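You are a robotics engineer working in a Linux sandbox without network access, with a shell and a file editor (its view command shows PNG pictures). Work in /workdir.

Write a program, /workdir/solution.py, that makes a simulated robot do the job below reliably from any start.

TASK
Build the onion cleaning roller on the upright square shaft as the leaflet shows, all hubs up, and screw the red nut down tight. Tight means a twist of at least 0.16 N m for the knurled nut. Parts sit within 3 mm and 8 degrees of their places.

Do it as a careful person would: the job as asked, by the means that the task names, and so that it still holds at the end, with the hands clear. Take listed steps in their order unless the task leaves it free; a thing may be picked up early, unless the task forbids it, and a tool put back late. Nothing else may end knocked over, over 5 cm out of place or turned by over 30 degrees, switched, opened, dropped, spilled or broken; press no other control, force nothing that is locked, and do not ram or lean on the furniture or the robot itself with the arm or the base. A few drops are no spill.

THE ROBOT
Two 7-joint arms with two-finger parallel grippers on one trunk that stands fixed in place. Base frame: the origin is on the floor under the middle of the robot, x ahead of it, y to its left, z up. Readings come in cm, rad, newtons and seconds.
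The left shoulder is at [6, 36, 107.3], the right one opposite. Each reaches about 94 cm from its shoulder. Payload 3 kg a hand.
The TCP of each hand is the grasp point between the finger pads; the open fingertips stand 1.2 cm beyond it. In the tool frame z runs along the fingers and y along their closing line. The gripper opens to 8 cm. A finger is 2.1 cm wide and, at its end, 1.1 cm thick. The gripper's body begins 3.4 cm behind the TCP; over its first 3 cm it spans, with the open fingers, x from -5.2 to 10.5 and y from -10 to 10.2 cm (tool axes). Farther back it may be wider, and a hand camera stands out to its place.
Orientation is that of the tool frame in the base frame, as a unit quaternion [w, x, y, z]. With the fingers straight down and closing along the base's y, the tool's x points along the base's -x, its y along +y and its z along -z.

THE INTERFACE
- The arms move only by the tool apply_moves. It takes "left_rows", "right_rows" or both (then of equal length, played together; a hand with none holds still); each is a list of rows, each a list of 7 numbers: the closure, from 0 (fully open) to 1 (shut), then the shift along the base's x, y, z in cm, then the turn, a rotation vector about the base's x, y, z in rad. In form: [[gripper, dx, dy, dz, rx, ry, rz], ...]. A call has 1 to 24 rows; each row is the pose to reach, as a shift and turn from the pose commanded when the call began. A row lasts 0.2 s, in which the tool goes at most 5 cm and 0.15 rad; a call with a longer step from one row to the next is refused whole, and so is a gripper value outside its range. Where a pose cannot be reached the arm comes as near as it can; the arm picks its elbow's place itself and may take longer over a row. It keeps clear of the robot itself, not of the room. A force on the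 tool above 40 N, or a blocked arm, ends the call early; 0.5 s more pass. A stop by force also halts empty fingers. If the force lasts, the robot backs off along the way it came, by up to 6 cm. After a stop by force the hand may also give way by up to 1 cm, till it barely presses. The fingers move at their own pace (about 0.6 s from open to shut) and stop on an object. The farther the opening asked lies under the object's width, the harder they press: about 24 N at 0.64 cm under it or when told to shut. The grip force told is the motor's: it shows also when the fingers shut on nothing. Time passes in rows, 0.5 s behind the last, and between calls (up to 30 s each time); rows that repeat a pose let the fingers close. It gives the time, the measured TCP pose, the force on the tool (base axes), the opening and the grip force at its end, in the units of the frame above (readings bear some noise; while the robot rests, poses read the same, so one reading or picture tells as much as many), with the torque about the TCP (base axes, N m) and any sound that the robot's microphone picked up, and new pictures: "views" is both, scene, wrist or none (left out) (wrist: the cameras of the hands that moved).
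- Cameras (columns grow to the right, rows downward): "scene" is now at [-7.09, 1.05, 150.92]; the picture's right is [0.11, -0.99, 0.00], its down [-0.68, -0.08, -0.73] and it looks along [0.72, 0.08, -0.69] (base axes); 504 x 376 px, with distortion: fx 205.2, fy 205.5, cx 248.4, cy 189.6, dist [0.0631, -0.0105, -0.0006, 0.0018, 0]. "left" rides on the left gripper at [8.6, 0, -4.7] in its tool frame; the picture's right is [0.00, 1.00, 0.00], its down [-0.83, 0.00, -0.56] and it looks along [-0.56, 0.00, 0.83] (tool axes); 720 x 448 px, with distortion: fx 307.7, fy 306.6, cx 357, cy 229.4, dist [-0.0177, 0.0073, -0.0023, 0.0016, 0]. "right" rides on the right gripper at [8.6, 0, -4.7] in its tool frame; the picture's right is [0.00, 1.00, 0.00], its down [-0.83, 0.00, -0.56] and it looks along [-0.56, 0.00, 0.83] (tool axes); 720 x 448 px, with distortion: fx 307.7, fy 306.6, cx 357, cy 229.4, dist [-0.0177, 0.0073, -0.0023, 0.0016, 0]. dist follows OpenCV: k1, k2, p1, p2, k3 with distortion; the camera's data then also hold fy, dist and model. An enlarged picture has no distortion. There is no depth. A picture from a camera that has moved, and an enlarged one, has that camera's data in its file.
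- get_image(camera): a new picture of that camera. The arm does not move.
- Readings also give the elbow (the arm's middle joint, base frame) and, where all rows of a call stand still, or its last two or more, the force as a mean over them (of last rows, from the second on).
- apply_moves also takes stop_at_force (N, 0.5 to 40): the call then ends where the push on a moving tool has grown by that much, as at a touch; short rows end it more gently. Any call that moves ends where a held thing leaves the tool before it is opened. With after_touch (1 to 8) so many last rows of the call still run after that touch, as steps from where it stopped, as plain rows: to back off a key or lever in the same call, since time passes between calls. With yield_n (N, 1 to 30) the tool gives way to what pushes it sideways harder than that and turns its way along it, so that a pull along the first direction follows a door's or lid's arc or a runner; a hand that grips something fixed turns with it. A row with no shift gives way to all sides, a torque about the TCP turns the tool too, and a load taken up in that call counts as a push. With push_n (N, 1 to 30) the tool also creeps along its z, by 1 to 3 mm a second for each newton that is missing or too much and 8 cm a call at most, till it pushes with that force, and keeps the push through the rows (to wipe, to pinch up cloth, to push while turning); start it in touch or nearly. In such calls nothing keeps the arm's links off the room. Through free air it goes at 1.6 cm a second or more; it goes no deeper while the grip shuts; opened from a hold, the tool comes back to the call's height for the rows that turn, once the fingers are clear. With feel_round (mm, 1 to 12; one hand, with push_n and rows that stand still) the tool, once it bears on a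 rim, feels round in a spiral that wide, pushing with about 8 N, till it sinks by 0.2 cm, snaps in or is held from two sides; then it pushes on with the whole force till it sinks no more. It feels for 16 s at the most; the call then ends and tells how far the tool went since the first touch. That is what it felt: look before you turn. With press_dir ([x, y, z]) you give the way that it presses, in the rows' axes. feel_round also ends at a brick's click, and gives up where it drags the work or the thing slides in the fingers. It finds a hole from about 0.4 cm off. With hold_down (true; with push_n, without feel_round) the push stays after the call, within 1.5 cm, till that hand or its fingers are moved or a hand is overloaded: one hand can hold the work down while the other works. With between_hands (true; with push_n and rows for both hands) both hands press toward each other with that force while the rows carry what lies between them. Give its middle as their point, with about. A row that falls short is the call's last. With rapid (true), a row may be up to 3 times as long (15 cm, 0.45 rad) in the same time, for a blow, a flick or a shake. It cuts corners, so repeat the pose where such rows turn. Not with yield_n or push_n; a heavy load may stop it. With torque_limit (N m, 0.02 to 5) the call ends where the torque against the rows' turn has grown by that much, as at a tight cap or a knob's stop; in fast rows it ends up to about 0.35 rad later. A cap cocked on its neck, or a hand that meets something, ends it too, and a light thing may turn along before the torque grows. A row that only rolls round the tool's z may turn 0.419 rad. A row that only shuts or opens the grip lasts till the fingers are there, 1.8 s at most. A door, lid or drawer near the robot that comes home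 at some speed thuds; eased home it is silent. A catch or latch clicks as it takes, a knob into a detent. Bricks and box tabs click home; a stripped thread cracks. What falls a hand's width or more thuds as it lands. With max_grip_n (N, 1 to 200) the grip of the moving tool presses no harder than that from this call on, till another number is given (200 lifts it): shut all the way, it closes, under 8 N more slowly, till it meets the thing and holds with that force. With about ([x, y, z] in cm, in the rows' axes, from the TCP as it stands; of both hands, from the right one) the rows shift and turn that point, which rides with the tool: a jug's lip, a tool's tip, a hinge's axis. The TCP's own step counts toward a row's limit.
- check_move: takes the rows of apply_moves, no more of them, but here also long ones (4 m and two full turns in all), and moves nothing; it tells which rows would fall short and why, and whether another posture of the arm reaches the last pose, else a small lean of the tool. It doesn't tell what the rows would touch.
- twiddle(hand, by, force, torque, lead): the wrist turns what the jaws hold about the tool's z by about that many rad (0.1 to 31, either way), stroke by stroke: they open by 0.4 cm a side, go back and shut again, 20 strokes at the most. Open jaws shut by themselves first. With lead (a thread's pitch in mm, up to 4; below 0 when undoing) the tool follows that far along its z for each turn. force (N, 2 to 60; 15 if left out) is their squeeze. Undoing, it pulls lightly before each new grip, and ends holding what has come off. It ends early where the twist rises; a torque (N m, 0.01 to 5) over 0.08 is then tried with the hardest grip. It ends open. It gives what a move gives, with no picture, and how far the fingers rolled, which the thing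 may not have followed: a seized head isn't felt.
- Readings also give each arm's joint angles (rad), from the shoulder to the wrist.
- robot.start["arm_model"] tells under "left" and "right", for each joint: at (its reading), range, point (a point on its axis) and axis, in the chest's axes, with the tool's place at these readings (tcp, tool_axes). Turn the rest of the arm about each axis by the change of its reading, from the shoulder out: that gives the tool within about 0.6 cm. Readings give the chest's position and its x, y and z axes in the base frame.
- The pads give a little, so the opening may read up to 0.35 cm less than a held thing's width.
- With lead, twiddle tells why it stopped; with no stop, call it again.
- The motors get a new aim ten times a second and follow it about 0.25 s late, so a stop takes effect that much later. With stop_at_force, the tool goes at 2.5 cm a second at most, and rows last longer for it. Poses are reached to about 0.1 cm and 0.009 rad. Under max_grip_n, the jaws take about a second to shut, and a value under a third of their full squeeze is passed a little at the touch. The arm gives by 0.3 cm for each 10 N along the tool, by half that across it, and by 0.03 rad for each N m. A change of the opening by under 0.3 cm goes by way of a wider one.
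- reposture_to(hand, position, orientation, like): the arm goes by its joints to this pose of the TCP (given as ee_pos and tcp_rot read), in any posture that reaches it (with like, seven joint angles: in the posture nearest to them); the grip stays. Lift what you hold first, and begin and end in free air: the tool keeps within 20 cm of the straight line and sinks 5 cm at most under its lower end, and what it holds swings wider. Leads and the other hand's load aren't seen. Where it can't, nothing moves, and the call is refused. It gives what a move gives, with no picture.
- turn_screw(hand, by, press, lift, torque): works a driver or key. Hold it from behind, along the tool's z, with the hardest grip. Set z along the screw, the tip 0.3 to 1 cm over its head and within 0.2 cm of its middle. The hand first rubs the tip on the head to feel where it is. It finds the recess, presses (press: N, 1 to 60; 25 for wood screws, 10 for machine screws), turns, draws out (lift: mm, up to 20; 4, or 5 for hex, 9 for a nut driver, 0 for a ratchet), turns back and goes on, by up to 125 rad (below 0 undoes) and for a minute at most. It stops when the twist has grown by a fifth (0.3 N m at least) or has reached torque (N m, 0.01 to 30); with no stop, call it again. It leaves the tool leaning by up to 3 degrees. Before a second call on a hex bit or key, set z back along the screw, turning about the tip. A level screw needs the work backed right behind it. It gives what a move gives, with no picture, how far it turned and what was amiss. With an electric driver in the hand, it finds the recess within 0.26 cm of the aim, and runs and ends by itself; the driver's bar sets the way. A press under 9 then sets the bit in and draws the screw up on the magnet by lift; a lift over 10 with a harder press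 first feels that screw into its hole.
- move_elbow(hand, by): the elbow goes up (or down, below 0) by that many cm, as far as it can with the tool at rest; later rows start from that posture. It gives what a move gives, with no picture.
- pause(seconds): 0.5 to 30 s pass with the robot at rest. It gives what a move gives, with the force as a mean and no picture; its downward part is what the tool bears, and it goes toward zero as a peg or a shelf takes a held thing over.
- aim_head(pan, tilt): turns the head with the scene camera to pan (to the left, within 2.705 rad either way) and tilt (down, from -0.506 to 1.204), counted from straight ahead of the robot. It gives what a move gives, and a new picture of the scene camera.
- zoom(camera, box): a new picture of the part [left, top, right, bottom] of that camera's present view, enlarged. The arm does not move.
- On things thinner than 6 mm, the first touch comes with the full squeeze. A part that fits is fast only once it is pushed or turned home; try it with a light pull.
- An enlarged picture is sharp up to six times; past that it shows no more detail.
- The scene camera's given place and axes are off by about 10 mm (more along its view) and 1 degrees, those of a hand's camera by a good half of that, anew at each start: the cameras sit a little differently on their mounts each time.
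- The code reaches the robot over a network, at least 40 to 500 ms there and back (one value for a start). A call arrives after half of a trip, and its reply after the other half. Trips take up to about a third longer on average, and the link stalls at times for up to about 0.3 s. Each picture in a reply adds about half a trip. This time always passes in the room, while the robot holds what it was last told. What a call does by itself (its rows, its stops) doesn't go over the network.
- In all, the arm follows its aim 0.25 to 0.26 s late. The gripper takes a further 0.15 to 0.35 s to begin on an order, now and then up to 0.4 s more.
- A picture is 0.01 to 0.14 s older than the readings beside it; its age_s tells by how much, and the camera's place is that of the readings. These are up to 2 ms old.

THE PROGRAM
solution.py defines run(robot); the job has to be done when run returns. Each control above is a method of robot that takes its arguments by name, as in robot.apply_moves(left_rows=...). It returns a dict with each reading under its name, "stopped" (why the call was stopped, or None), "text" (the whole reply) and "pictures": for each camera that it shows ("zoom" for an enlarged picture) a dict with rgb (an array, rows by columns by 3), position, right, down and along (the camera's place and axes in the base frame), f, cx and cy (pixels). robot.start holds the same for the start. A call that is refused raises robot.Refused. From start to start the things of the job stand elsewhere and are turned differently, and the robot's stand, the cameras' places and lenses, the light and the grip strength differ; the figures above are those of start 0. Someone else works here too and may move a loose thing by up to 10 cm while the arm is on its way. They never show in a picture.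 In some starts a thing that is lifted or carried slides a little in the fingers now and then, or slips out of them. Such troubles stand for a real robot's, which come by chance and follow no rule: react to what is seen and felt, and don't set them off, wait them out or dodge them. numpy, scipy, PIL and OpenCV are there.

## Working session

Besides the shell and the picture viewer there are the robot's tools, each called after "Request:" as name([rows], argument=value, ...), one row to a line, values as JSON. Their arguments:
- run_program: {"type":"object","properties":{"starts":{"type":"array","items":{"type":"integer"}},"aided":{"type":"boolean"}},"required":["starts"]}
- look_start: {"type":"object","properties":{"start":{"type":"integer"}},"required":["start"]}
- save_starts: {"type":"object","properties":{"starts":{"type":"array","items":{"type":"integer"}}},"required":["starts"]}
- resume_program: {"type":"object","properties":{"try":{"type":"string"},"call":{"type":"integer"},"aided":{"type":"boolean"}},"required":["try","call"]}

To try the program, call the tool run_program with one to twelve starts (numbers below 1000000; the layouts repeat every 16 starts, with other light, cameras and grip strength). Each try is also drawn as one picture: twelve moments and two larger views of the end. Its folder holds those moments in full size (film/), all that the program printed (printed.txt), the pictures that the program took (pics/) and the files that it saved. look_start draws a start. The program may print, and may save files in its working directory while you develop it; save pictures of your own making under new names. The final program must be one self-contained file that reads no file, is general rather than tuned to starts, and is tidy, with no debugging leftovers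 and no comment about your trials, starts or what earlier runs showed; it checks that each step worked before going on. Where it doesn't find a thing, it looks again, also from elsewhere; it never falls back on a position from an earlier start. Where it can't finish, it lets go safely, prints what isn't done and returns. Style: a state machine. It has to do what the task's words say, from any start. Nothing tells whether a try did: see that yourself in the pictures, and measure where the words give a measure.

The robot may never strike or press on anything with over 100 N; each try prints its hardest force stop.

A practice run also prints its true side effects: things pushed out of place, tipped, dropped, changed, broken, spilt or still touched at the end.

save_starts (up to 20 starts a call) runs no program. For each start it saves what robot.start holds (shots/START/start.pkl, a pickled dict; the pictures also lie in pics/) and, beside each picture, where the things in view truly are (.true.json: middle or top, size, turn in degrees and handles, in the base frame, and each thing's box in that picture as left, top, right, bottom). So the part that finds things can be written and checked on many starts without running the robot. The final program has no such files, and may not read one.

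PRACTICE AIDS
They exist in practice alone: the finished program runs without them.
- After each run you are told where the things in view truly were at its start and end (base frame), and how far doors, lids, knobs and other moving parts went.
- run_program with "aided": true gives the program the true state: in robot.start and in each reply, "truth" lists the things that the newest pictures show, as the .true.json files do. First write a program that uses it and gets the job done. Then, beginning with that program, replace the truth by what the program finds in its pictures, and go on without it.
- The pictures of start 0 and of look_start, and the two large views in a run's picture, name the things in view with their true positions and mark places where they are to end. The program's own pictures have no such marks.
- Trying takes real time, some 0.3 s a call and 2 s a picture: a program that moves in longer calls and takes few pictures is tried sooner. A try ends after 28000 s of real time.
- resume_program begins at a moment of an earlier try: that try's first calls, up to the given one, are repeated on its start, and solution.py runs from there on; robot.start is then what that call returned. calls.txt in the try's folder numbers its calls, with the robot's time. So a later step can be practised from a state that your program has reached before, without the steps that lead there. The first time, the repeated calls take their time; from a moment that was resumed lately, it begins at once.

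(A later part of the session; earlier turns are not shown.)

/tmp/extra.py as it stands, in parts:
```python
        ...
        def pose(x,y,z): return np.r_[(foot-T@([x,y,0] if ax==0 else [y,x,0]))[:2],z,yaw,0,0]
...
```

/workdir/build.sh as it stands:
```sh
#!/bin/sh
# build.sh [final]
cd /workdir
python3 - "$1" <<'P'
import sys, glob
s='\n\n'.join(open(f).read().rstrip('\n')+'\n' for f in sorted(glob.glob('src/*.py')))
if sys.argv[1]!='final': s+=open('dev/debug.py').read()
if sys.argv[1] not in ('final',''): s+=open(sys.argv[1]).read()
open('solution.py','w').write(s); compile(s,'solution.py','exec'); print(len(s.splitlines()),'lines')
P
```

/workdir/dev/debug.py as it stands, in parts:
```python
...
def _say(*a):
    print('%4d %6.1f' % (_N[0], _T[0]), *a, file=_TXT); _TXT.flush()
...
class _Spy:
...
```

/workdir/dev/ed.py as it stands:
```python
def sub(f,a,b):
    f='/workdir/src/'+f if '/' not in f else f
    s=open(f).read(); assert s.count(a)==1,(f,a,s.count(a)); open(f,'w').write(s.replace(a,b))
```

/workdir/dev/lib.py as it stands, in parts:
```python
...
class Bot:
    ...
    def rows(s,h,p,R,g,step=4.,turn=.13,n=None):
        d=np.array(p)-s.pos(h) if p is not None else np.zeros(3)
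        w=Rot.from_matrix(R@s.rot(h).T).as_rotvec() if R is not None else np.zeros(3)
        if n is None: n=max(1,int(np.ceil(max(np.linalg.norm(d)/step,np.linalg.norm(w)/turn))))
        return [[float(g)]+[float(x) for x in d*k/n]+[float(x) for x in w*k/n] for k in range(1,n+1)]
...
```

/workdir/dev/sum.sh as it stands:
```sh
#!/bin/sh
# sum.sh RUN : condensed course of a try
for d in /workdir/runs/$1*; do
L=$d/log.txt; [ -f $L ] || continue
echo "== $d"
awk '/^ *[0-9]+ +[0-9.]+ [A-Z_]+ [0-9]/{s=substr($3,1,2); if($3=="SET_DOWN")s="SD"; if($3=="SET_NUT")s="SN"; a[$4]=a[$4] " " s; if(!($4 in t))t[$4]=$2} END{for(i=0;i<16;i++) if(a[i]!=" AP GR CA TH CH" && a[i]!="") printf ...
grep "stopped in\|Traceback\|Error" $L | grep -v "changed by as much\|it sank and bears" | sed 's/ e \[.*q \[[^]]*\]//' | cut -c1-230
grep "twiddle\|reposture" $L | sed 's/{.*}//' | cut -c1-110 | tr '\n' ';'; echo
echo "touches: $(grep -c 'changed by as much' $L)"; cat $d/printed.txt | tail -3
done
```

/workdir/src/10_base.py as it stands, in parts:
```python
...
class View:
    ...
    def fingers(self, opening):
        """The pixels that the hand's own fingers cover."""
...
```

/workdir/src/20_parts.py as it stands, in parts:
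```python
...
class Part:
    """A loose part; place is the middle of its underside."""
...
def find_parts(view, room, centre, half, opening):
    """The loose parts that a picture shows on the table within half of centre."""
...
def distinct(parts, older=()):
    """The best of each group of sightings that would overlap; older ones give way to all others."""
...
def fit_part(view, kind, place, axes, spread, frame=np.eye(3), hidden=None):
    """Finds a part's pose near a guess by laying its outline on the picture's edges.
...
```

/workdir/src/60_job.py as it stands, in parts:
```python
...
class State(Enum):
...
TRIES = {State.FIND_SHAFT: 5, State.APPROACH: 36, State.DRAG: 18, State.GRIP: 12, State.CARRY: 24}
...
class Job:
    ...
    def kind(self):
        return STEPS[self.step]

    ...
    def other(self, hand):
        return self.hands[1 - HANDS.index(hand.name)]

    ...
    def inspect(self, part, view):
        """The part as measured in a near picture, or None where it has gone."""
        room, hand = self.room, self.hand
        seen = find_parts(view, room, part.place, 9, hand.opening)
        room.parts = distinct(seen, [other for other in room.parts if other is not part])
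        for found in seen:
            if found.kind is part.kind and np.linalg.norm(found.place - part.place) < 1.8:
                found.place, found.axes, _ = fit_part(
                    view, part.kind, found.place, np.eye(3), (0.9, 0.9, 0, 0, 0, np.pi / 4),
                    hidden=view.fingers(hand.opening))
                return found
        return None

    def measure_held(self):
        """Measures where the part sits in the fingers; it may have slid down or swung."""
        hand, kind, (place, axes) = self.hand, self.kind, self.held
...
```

```bash
cd /workdir; dev/sum.sh 026 | grep -v "^touches\|^calls\|twiddle\|reposture" | cut -c1-420
```

```text
== /workdir/runs/026_start100
0(0): FI SU AP GR CA TH CH | 13(581): AP GR CA CA CH SU AP GR CA TH CH | 15(708): AP GR CA SN TI CH | 
 248  603.0    move right 22 {} [67.4, 3.96, 102.68] stopped in row 21 (right hand): the held thing left the tool; the commanded pose is now the measured one thud
== /workdir/runs/026_start101
0(0): FI SU AP GR CA TH CH | 15(687): AP GR CA SN TI CH | 
== /workdir/runs/026_start102
0(0): FI SU AP GR CA TH CH | 15(640): AP GR CA SN TI CH | 
== /workdir/runs/026_start103
0(0): FI SU AP GR CA TH CH | 15(634): AP GR CA SN TI CH | 
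== /workdir/runs/026_start104
0(0): FI SU AP GR CA TH CH | 3(197): AP AP GR CA TH CH | 6(315): AP GR CA CA CH SU AP GR AP GR AP GR DR AP GR AP GR AP GR DR AP GR AP GR AP GR DR AP GR CA TH CH | 8(734): AP AP DR AP GR CA TH CH | 10(871): AP GR AP GR AP GR DR AP GR AP GR AP GR DR AP GR AP GR AP GR DR AP GR AP GR AP GR DR AP | 
 147  340.2    move left 18 {} [67.61, 4.05, 103.51] stopped in row 17 (left hand): the held thing left the tool; the commanded pose is now the measured one thud
Not done: grip did not succeed. Still to fit: blue star, end flange, ball bearing, white spacer, drive pulley, knurled nut.
== /workdir/runs/026_start105
0(0): FI SU AP GR CA TH CH | 15(675): AP GR CA SN TI CH | 
== /workdir/runs/026_start106
0(0): FI SU AP AP GR CA CH SU AP GR CA CH SU AP GR CA TH CH | 1(221): AP GR CA CA CH SU AP GR CA TH CH | 13(726): AP GR CA CA CH SU AP GR CA TH CH | 15(844): AP GR CA SN TI CH | 
  43   99.3    move right 4 {} [66.83, -5.29, 78.86] stopped in row 4 (right hand): the held thing left the tool; the commanded pose is now the measured one 
  64  150.2    move right 4 {} [66.82, -5.06, 78.87] stopped in row 4 (right hand): the held thing left the tool; the commanded pose is now the measured one 
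 102  240.4    move right 17 {} [76.17, -6.21, 104.19] stopped in row 10 (right hand): the held thing left the tool; the commanded pose is now the measured one thud
 317  745.0    move right 22 {} [67.5, 1.13, 104.1] stopped in row 18 (right hand): the held thing left the tool; the commanded pose is now the measured one thud
== /workdir/runs/026_start107
0(0): FI SU AP GR CA TH CH | 1(118): AP GR AP AP SU AP GR CA TH CH | 5(316): AP AP GR CA TH CH | 15(704): AP GR CA SN TI CH | 
== /workdir/runs/026_start108
0(0): FI SU AP GR CA TH CH | 15(626): AP GR CA SN TI CH | 
== /workdir/runs/026_start109
0(0): FI SU AP GR CA TH CH | 15(620): AP GR CA SN TI CH | 
== /workdir/runs/026_start110
0(0): FI SU AP GR CA TH CH | 4(194): AP AP DR AP GR CA TH CH | 5(296): AP AP GR CA TH CH | 6(331): AP GR CA CA CH SU AP GR CA TH CH | 8(437): AP AP DR DR AP AP DR DR DR AP AP DR DR DR AP AP DR DR DR AP AP DR DR DR AP AP DR DR DR AP AP DR AP GR CA TH CH | 11(1252): AP GR CA TH CA CA TH CH | 14(1361): AP GR CA TH CA TH CH | 15(1403): AP GR CA SN TI CH | 
 134  351.4    move right 19 {} [81.0, -29.14, 100.26] stopped in row 8 (right hand): the held thing left the tool; the commanded pose is now the measured one 
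== /workdir/runs/026_start111
0(0): FI SU AP GR CA CH SU AP GR CA TH CH | 1(202): AP AP SU AP AP GR CA TH CH | 11(622): AP SU AP GR CA CA CH SU AP AP SU AP AP SU AP AP SU AP AP SU AP AP SU AP AP SU AP AP | 
  48  128.8    move left 4 {} [69.3, 2.7, 78.91] stopped in row 4 (left hand): the held thing left the tool; the commanded pose is now the measured one 
 267  668.9    move right 17 {} [69.47, 12.41, 104.49] stopped in row 13 (right hand): the held thing left the tool; the commanded pose is now the measured one thud
Not done: survey did not succeed. Still to fit: end flange, ball bearing, white spacer, drive pulley, knurled nut.
```

```bash
cd /workdir && awk '/ APPROACH 10 /{p=1} p' runs/026_start104/log.txt | grep -v "plan 0 " | sed 's/ q \[[^]]*\]//; s/ e \[[^]]*\]//' | cut -c1-210 | head -70
```

```text
 333  871.0 APPROACH 10 blue star
 333  871.0    plan 14 / 19 (1.5, array([67.53,  3.99, 96.64, -0.42,  0.  ,  0.  ]))
 334  876.4    move right 14 {} [55.06, -36.09, 116.49] F [-0.3, 0.6, 0.9] w 4.45  
 335  878.2    move right 6 {} [44.06, -35.7, 116.43] F [-0.1, 0.3, 0.4] w 4.45  
 336  881.9    move left 15 {} [58.12, 33.25, 83.24] F [0.2, 0.4, 0.2] w 4.56  
 337  881.9   parts [('blue', 58.3, 33.2, 0.94)] 0.2
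 337  881.9   fit blue star place [58.02 33.19 74.04] moved [-0.31  0.01  0.  ] turn [0.   0.   1.94] score 0.29 2.2
 337  881.9    plan 3 / 4 (1.5, array([67.52,  4.05, 96.64, -0.06,  0.  ,  0.  ]))
 337  881.9 GRIP 10 blue star
 338  886.1    move left 5 {} [58.06, 33.11, 78.63] F [0.4, -1.2, -0.4] w 4.56  
 339  887.9    move left 7 {'stop_at_force': 6} [58.01, 33.14, 77.0] F [0.6, 0.9, -0.1] w 4.56 stopped in row 6 (left hand): the force on the tool changed by as much as was asked; the commanded pose now lies on
 340  888.7    move left 1 {} [57.98, 33.24, 77.0] F [0.2, -0.1, 0.3] w 4.56  
 341  890.3    move left 5 {} [58.02, 33.05, 83.3] F [0.2, -0.1, -0.2] w 4.56  
 341  890.3 APPROACH 10 blue star
 341  890.3    plan 3 / 5 (1.5, array([67.52,  4.05, 96.64,  0.54,  0.  ,  0.  ]))
 342  893.5    move left 8 {} [58.05, 33.21, 83.16] F [-0.9, 0.5, 0.1] w 4.56  
 343  893.5   parts [('blue', 58.3, 33.4, 0.95)] 0.2
 343  893.5   fit blue star place [58.07 33.27 74.04] moved [-0.27 -0.17  0.  ] turn [ 0.   0.  -5.3] score 0.28 1.9
 343  893.5    plan 4 / 5 (1.5, array([67.52,  4.05, 96.64,  0.67,  0.  ,  0.  ]))
 343  893.5 GRIP 10 blue star
 344  897.4    move left 5 {} [58.16, 33.41, 78.58] F [-0.3, -0.4, 0.6] w 4.56  
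 345  899.3    move left 7 {'stop_at_force': 6} [58.14, 33.35, 76.99] F [-0.4, -0.1, 0.1] w 4.56 stopped in row 6 (left hand): the force on the tool changed by as much as was asked; the commanded pose now lies 
 346  900.1    move left 1 {} [58.14, 33.35, 76.99] F [-0.4, -0.1, 0.4] w 4.56  
 347  901.7    move left 5 {} [58.01, 33.24, 83.28] F [0.0, 0.0, -0.3] w 4.56  
 347  901.7 APPROACH 10 blue star
 347  901.7    plan 4 / 5 (1.5, array([67.52,  4.05, 96.64, -0.3 ,  0.  ,  0.  ]))
 348  905.4    move left 8 {} [58.1, 33.23, 83.24] F [-0.3, 0.8, 0.4] w 4.56  
 349  905.4   parts [('blue', 58.3, 33.5, 0.92)] 0.2
 349  905.4   fit blue star place [58.14 33.19 74.04] moved [-0.18 -0.27  0.  ] turn [ 0.    0.   -4.33] score 0.29 2.4
 349  905.4    plan 4 / 5 (1.5, array([67.52,  4.05, 96.64, -0.32,  0.  ,  0.  ]))
 349  905.4 GRIP 10 blue star
 350  909.9    move left 5 {} [58.16, 33.22, 78.63] F [0.2, 0.7, 0.4] w 4.56  
 351  911.8    move left 7 {'stop_at_force': 6} [58.17, 33.25, 77.01] F [-0.4, -0.2, 0.3] w 4.56 stopped in row 6 (left hand): the force on the tool changed by as much as was asked; the commanded pose now lies 
 352  912.6    move left 1 {} [58.17, 33.25, 77.01] F [-0.6, 0.2, 0.7] w 4.56  
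 353  914.2    move left 5 {} [58.13, 33.06, 83.22] F [0.7, 0.5, 0.0] w 4.56  
 353  914.2 DRAG 10 blue star
 353  914.2    plan 110 / 150 (1.5, array([57.2 , 37.62, 99.35,  1.78, -0.  ,  0.6 ]))
 354  919.8    move left 22 {} [57.14, 37.71, 99.26] F [0.3, 0.4, 0.1] w 7.95  
 355  919.8   parts [('blue', 58.3, 33.3, 0.93)] 0.3
 355  919.8   fit blue star place [58.25 33.26 74.04] moved [-0.04 -0.07  0.  ] turn [0.   0.   9.88] score 0.39 2.0
 355  919.8    plan 4 / 5 (1.5, array([67.52,  4.05, 96.64,  1.  ,  0.  ,  0.  ]))
 355  919.8    plan 2466 / 3504 (1.5, array([61.66, 33.49, 76.8 ,  1.38,  0.  ,  0.2 ]))
 356  935.8    move left 12 {} [61.59, 33.61, 104.41] F [-0.3, 0.0, 0.5] w 7.95  
 357  940.4    move left 20 {'stop_at_force': 6} [61.62, 33.49, 94.55] F [1.1, -0.7, 0.1] w 7.95  
 358  945.0    move left 20 {'stop_at_force': 6} [61.74, 33.46, 84.69] F [-0.6, 1.0, -0.5] w 7.95  
 359  948.4    move left 14 {'stop_at_force': 6} [61.75, 33.47, 78.27] F [0.5, -0.4, 0.1] w 7.95  
 360  952.6    move left 18 {'stop_at_force': 6} [53.68, 33.52, 78.32] F [0.6, 0.3, -1.1] w 7.95  
 361  954.9    move left 8 {'stop_at_force': 4} [53.67, 33.44, 77.15] F [1.2, -0.9, -0.2] w 7.95  
 362  960.1    move left 23 {'push_n': 4, 'press_dir': [0, 0, -1]} [61.73, 33.4, 76.98] F [-1.3, 0.1, 3.7] w 7.92  
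 363  964.5    move left 19 {} [61.46, 33.63, 104.29] F [0.4, 0.3, -0.5] w 7.94  
 363  964.5    plan 108 / 150 (1.5, array([61.79, 37.72, 99.35,  1.68,  0.  ,  0.6 ]))
 364  968.4    move left 14 {} [61.89, 37.76, 99.04] F [0.5, 0.3, -0.3] w 7.94  
 365  968.4   parts [('blue', 66.4, 33.2, 0.94)] 0.2
 365  968.4 APPROACH 10 blue star
 365  968.4    plan 14 / 19 (1.5, array([67.52,  4.05, 96.64,  0.84,  0.  ,  0.  ]))
 366  974.9    move left 21 {} [66.24, 33.19, 83.28] F [0.1, 0.4, -0.2] w 4.56  
 367  974.9   parts [('blue', 66.3, 33.4, 0.95)] 0.2
 367  974.9   fit blue star place [66.19 33.08 74.04] moved [-0.11 -0.31  0.  ] turn [ 0.    0.   -2.61] score 0.29 2.3
 367  974.9    plan 4 / 5 (1.5, array([67.52,  4.05, 96.64, -0.3 ,  0.  ,  0.  ]))
 367  974.9 GRIP 10 blue star
 368  979.5    move left 5 {} [66.11, 33.06, 78.65] F [0.3, -0.3, 0.4] w 4.56  
 369  981.5    move left 8 {'stop_at_force': 6} [66.22, 33.05, 76.98] F [-1.1, 0.5, 1.3] w 4.56 stopped in row 7 (left hand): the force on the tool changed by as much as was asked; the commanded pose now lies o
 370  982.3    move left 1 {} [66.22, 33.05, 76.99] F [-0.4, 0.5, 0.2] w 4.56  
 371  983.9    move left 5 {} [66.19, 32.92, 83.36] F [0.5, -1.5, -0.4] w 4.56  
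 371  983.9 APPROACH 10 blue star
 371  983.9    plan 4 / 5 (1.5, array([67.52,  4.05, 96.64,  0.67,  0.  ,  0.  ]))
 372  987.5    move left 8 {} [66.23, 33.1, 83.19] F [-1.1, 0.3, 0.9] w 4.56  
 373  987.5   parts [('blue', 66.5, 33.3, 0.95)] 0.2
 373  987.5   fit blue star place [66.27 33.12 74.04] moved [-0.24 -0.22  0.  ] turn [0.  0.  5.8] score 0.27 2.3
 373  987.5    plan 3 / 5 (1.5, array([67.52,  4.05, 96.64,  0.53,  0.  ,  0.  ]))
```

```bash
cd /workdir && cat > dev/show.py <<'P'
import cv2,numpy as np,pickle,sys
run=sys.argv[1]; ns=[int(a) for a in sys.argv[2:]]
L=pickle.load(open(f'/workdir/runs/{run}/log.pkl','rb'))
ims=[];seen=set()
for e in L:
    if 'pic' in e and e['n'] in ns and e['n'] not in seen:
        seen.add(e['n']); im=cv2.imdecode(e['pic']['png'],1)[...,::-1]; im=cv2.resize(np.ascontiguousarray(im),(720,448)); cv2.putText(im,str(e['n']),(5,20),0,0.7,(0,0,255),2); ims.append(im)
if len(ims)%2 and len(ims)>1: ims.append(ims[0]*0)
cv2.imwrite('/workdir/v/tmp.png',np.vstack([np.hstack(ims[i:i+2]) for i in range(0,len(ims),2)]))
P
python3 dev/show.py 026_start104 337 355; awk '$1>=262 && $1<=300' runs/026_start111/log.txt | grep -v "plan 0 \|   move" | sed 's/ q \[[^]]*\]//; s/ e \[[^]]*\]//' | cut -c1-250 | head -50
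```

```text
 262  656.2   parts [('end', 80.2, 8.0, 0.62)] 0.2
 262  656.2   fit end flange place [80.07  7.89 74.02] moved [-0.17 -0.12  0.  ] turn [  0.     0.   -14.28] score 0.63 1.7
 262  656.2    plan 1 / 4 (0.48, array([67.42, 13.77, 96.54, -1.57,  0.  ,  0.75]))
 262  656.2 GRIP 11 end flange
 266  665.6 CARRY 11 end flange
 266  665.6    plan 1 / 4 (0.47, array([67.42, 13.79, 96.57, -1.57,  0.  ,  0.75]))
 267  668.9 CARRY 11 end flange
 268  670.2 CHECK 11 end flange
 270  671.6   fit end flange place [67.48 14.09 91.62] moved [ 0.06 -0.   -0.9 ] turn [ 0.    0.   -4.94] score 0.28 1.5
 270  671.6   colour 0.0
 271  671.6   fit end flange place [67.91 14.33 97.24] moved [0.49 0.24 0.12] turn [-1.86 -2.74 -1.07] score 0.37 1.5
 271  671.6 SURVEY 11 end flange
 271  671.6    plan 46 / 150 (1.34, array([ 67.9 , -16.76, 107.33,  -1.01,   0.  ,   0.6 ]))
 273  678.4   parts [('ball', 70.3, -9.0, 1.12), ('knurled', 74.3, -17.6, 1.0), ('end', 79.4, 5.5, 0.9), ('white', 59.0, -18.5, 0.89), ('drive', 85.8, -17.9, 0.88)] 1.4
 275  685.5    plan 103 / 150 (1.5, array([ 66.92,  36.81, 107.33,  -1.22,   0.  ,   0.6 ]))
 277  690.0   parts [] 1.2
 277  690.0    plan 90 / 150 (1.5, array([ 64.29,   9.68, 107.33,  -1.82,   0.  ,   0.6 ]))
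 279  694.3   parts [('ball', 70.4, -9.0, 1.19), ('end', 79.5, 5.7, 0.9)] 1.1
 279  694.3   find_board [86.25 14.   73.93  0.05] 1.2
 279  694.3 APPROACH 11 end flange
 279  694.3    plan 8 / 19 (0.3, array([67.5 , 13.88, 96.4 , -1.34,  0.  ,  0.45]))
 281  701.0   parts [] 0.2
 281  701.0 APPROACH 11 end flange
 281  701.0 SURVEY 11 end flange
 281  701.0    plan 22 / 150 (0.37, array([ 84.26,  38.67, 107.24,  -1.82,   0.  ,   0.6 ]))
 283  706.2   parts [] 1.1
 283  706.2    plan 19 / 150 (1.5, array([ 82.04,  11.08, 107.24,  -2.42,   0.  ,   0.6 ]))
 285  710.4   parts [('ball', 70.5, -9.0, 1.19), ('end', 79.8, 5.5, 0.9)] 1.1
 288  720.1    plan 25 / 150 (1.5, array([ 82.2 , -11.81, 107.24,   2.39,   0.  ,   0.6 ]))
 291  726.9   parts [('ball', 70.5, -9.1, 1.0), ('drive', 86.6, -17.9, 1.0), ('knurled', 74.4, -17.6, 1.0), ('end', 79.7, 5.5, 0.87)] 1.2
 291  726.9   find_board [86.5  14.25 74.02  0.07] 1.2
 291  726.9 APPROACH 11 end flange
 291  726.9    plan 8 / 19 (0.24, array([67.47, 13.87, 96.53, -1.34,  0.  ,  0.6 ]))
 297  745.6   parts [] 0.2
 297  745.6 APPROACH 11 end flange
 297  745.6 SURVEY 11 end flange
 297  745.6    plan 52 / 150 (0.14, array([ 76.96,  30.78, 107.24,  -1.22,   0.  ,   0.6 ]))
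 299  750.5   parts [] 1.0
 299  750.5    plan 52 / 150 (1.5, array([ 72.03,  11.05, 107.24,  -2.42,   0.  ,   0.6 ]))
```

View /workdir/v/tmp.png

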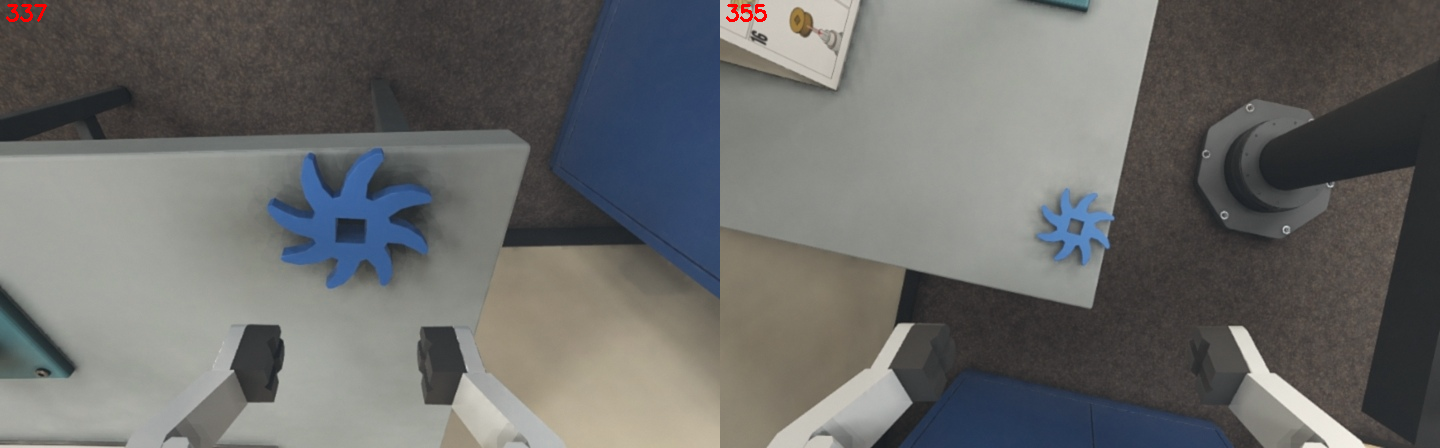

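```bash
cd /workdir && python3 dev/show.py 026_start111 262 273 281 297
```

```text
(no output)
```

View /workdir/v/tmp.png

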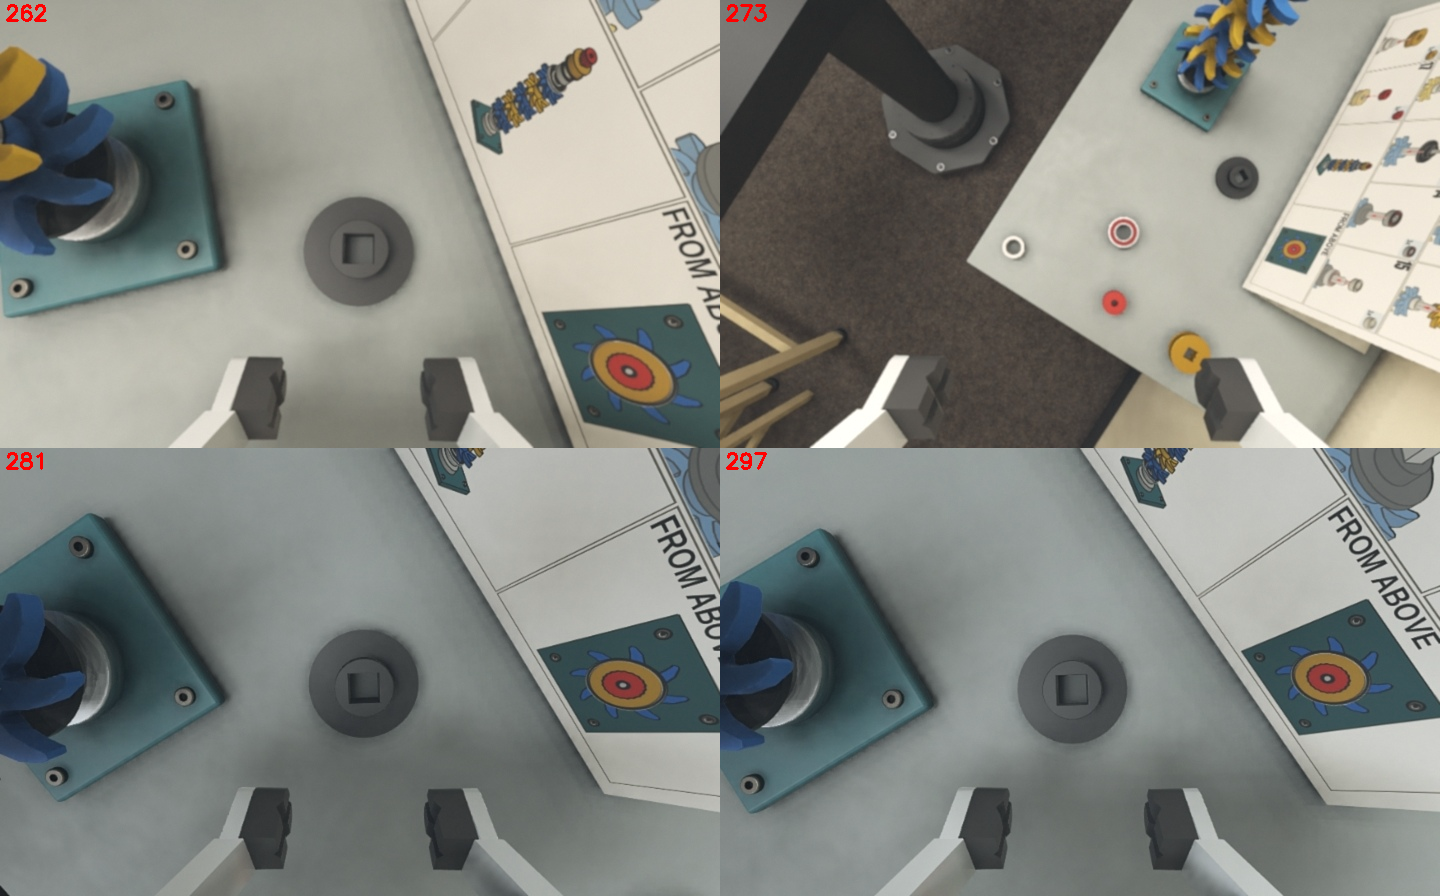

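```bash
cd /workdir && cat > dev/drop.py <<'P'


# ---- DROP HARNESS (practice only) ----
_RNG = np.random.default_rng(int(_time.time() * 1e3) % 2**31)
_DROPPED = set(); _P = [0.6]; _KINDS = [None]
_spy_get = _Spy.__getattr__
def _get(s, name):
    call = _spy_get(s, name)
    if name != 'apply_moves': return call
    def g(**kw):
        job = _JOB[0]
        if job is not None and job._state == 'carry' and job.step not in _DROPPED and job.step >= 1 and job.held is not None:
            h = job.hand; rows = np.array(kw[h.name + '_rows']); xy = h.pose[:2] + rows[:, 1:3]
            d = np.linalg.norm(xy - job.room.foot[:2], axis=1)
            if d[-1] < 2 and len(rows) > 6:
                _DROPPED.add(job.step)
                if _RNG.random() < _P[0] and (_KINDS[0] is None or job.kind in _KINDS[0]):
                    k = int(np.argmax(d < _RNG.uniform(1, 12)))
                    rows[k:, 0] = 1 - (job.opening + 0.5) / 8
                    kw[h.name + '_rows'] = rows.tolist(); _say('FORCED DROP', job.step, job.kind.name, 'at', round(d[k], 1))
        return call(**kw)
    return g
_Spy.__getattr__ = _get
TRIES[State.SURVEY] = 3; TRIES[State.GRIP] = 4
P
PYTHONPATH=dev python3 - <<'P'
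from ed import sub
sub('60_job.py', '''        room, hand = self.room, self.hand
        seen = find_parts(view, room, part.place, 9, hand.opening)
        room.parts = distinct(seen, [other for other in room.parts if other is not part])
        for found in seen:
            if found.kind is part.kind and np.linalg.norm(found.place - part.place) < 1.8:
                found.place, found.axes, _ = fit_part(
                    view, part.kind, found.place, np.eye(3), (0.9, 0.9, 0, 0, 0, np.pi / 4),
                    hidden=view.fingers(hand.opening))
                return found
        return None
''', '''        room, hand = self.room, self.hand
        seen = find_parts(view, room, part.place, 9, hand.opening)
        same = [other for other in seen
                if other.kind is part.kind and np.linalg.norm(other.place - part.place) < 1.8]
        found = same[0] if same else Part(part.kind, part.place)
        found.place, found.axes, score = fit_part(view, part.kind, found.place, np.eye(3),
                                                  (0.9, 0.9, 0, 0, 0, np.pi / 4),
                                                  hidden=view.fingers(hand.opening))
        if not same and score > 0.5:    # a sheen may hide its colour
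            seen.append(found)
        room.parts = distinct(seen, [other for other in room.parts if other is not part])
        return found if found in room.parts else None
''')
P
python3 - <<'P'
import re,glob,collections,numpy as np
S=collections.defaultdict(list)
for f in glob.glob('/workdir/runs/02[056]*/log.txt'):
    st=''
    for l in open(f):
        m=re.match(r' *\d+ +[\d.]+ ([A-Z_]+) \d+',l)
        if m: st=m.group(1)
        m=re.search(r'fit (.*) place .* score ([\d.]+)',l)
        if m and st in('APPROACH','DRAG'): S[m.group(1),st].append(float(m.group(2)))
for k,v in sorted(S.items()): print(k,len(v),np.percentile(v,[0,2,10,50,100]).round(2))
P
./build.sh dev/drop.py
```

```text
('ball bearing', 'APPROACH') 60 [0.7  0.71 0.73 0.77 0.83]
('blue star', 'APPROACH') 110 [0.27 0.28 0.29 0.7  0.78]
('blue star', 'DRAG') 12 [0.39 0.39 0.39 0.4  0.75]
('drive pulley', 'APPROACH') 24 [0.73 0.74 0.76 0.81 0.87]
('drive pulley', 'DRAG') 3 [0.78 0.78 0.79 0.81 0.83]
('end flange', 'APPROACH') 60 [0.57 0.6  0.64 0.69 0.76]
('end flange', 'DRAG') 7 [0.56 0.56 0.56 0.63 0.67]
('knurled nut', 'APPROACH') 24 [0.72 0.72 0.73 0.75 0.78]
('white spacer', 'APPROACH') 151 [0.75 0.76 0.77 0.8  0.84]
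('yellow star', 'APPROACH') 57 [0.7  0.71 0.74 0.79 0.83]
('yellow star', 'DRAG') 45 [0.75 0.77 0.79 0.82 0.83]
1655 lines
```

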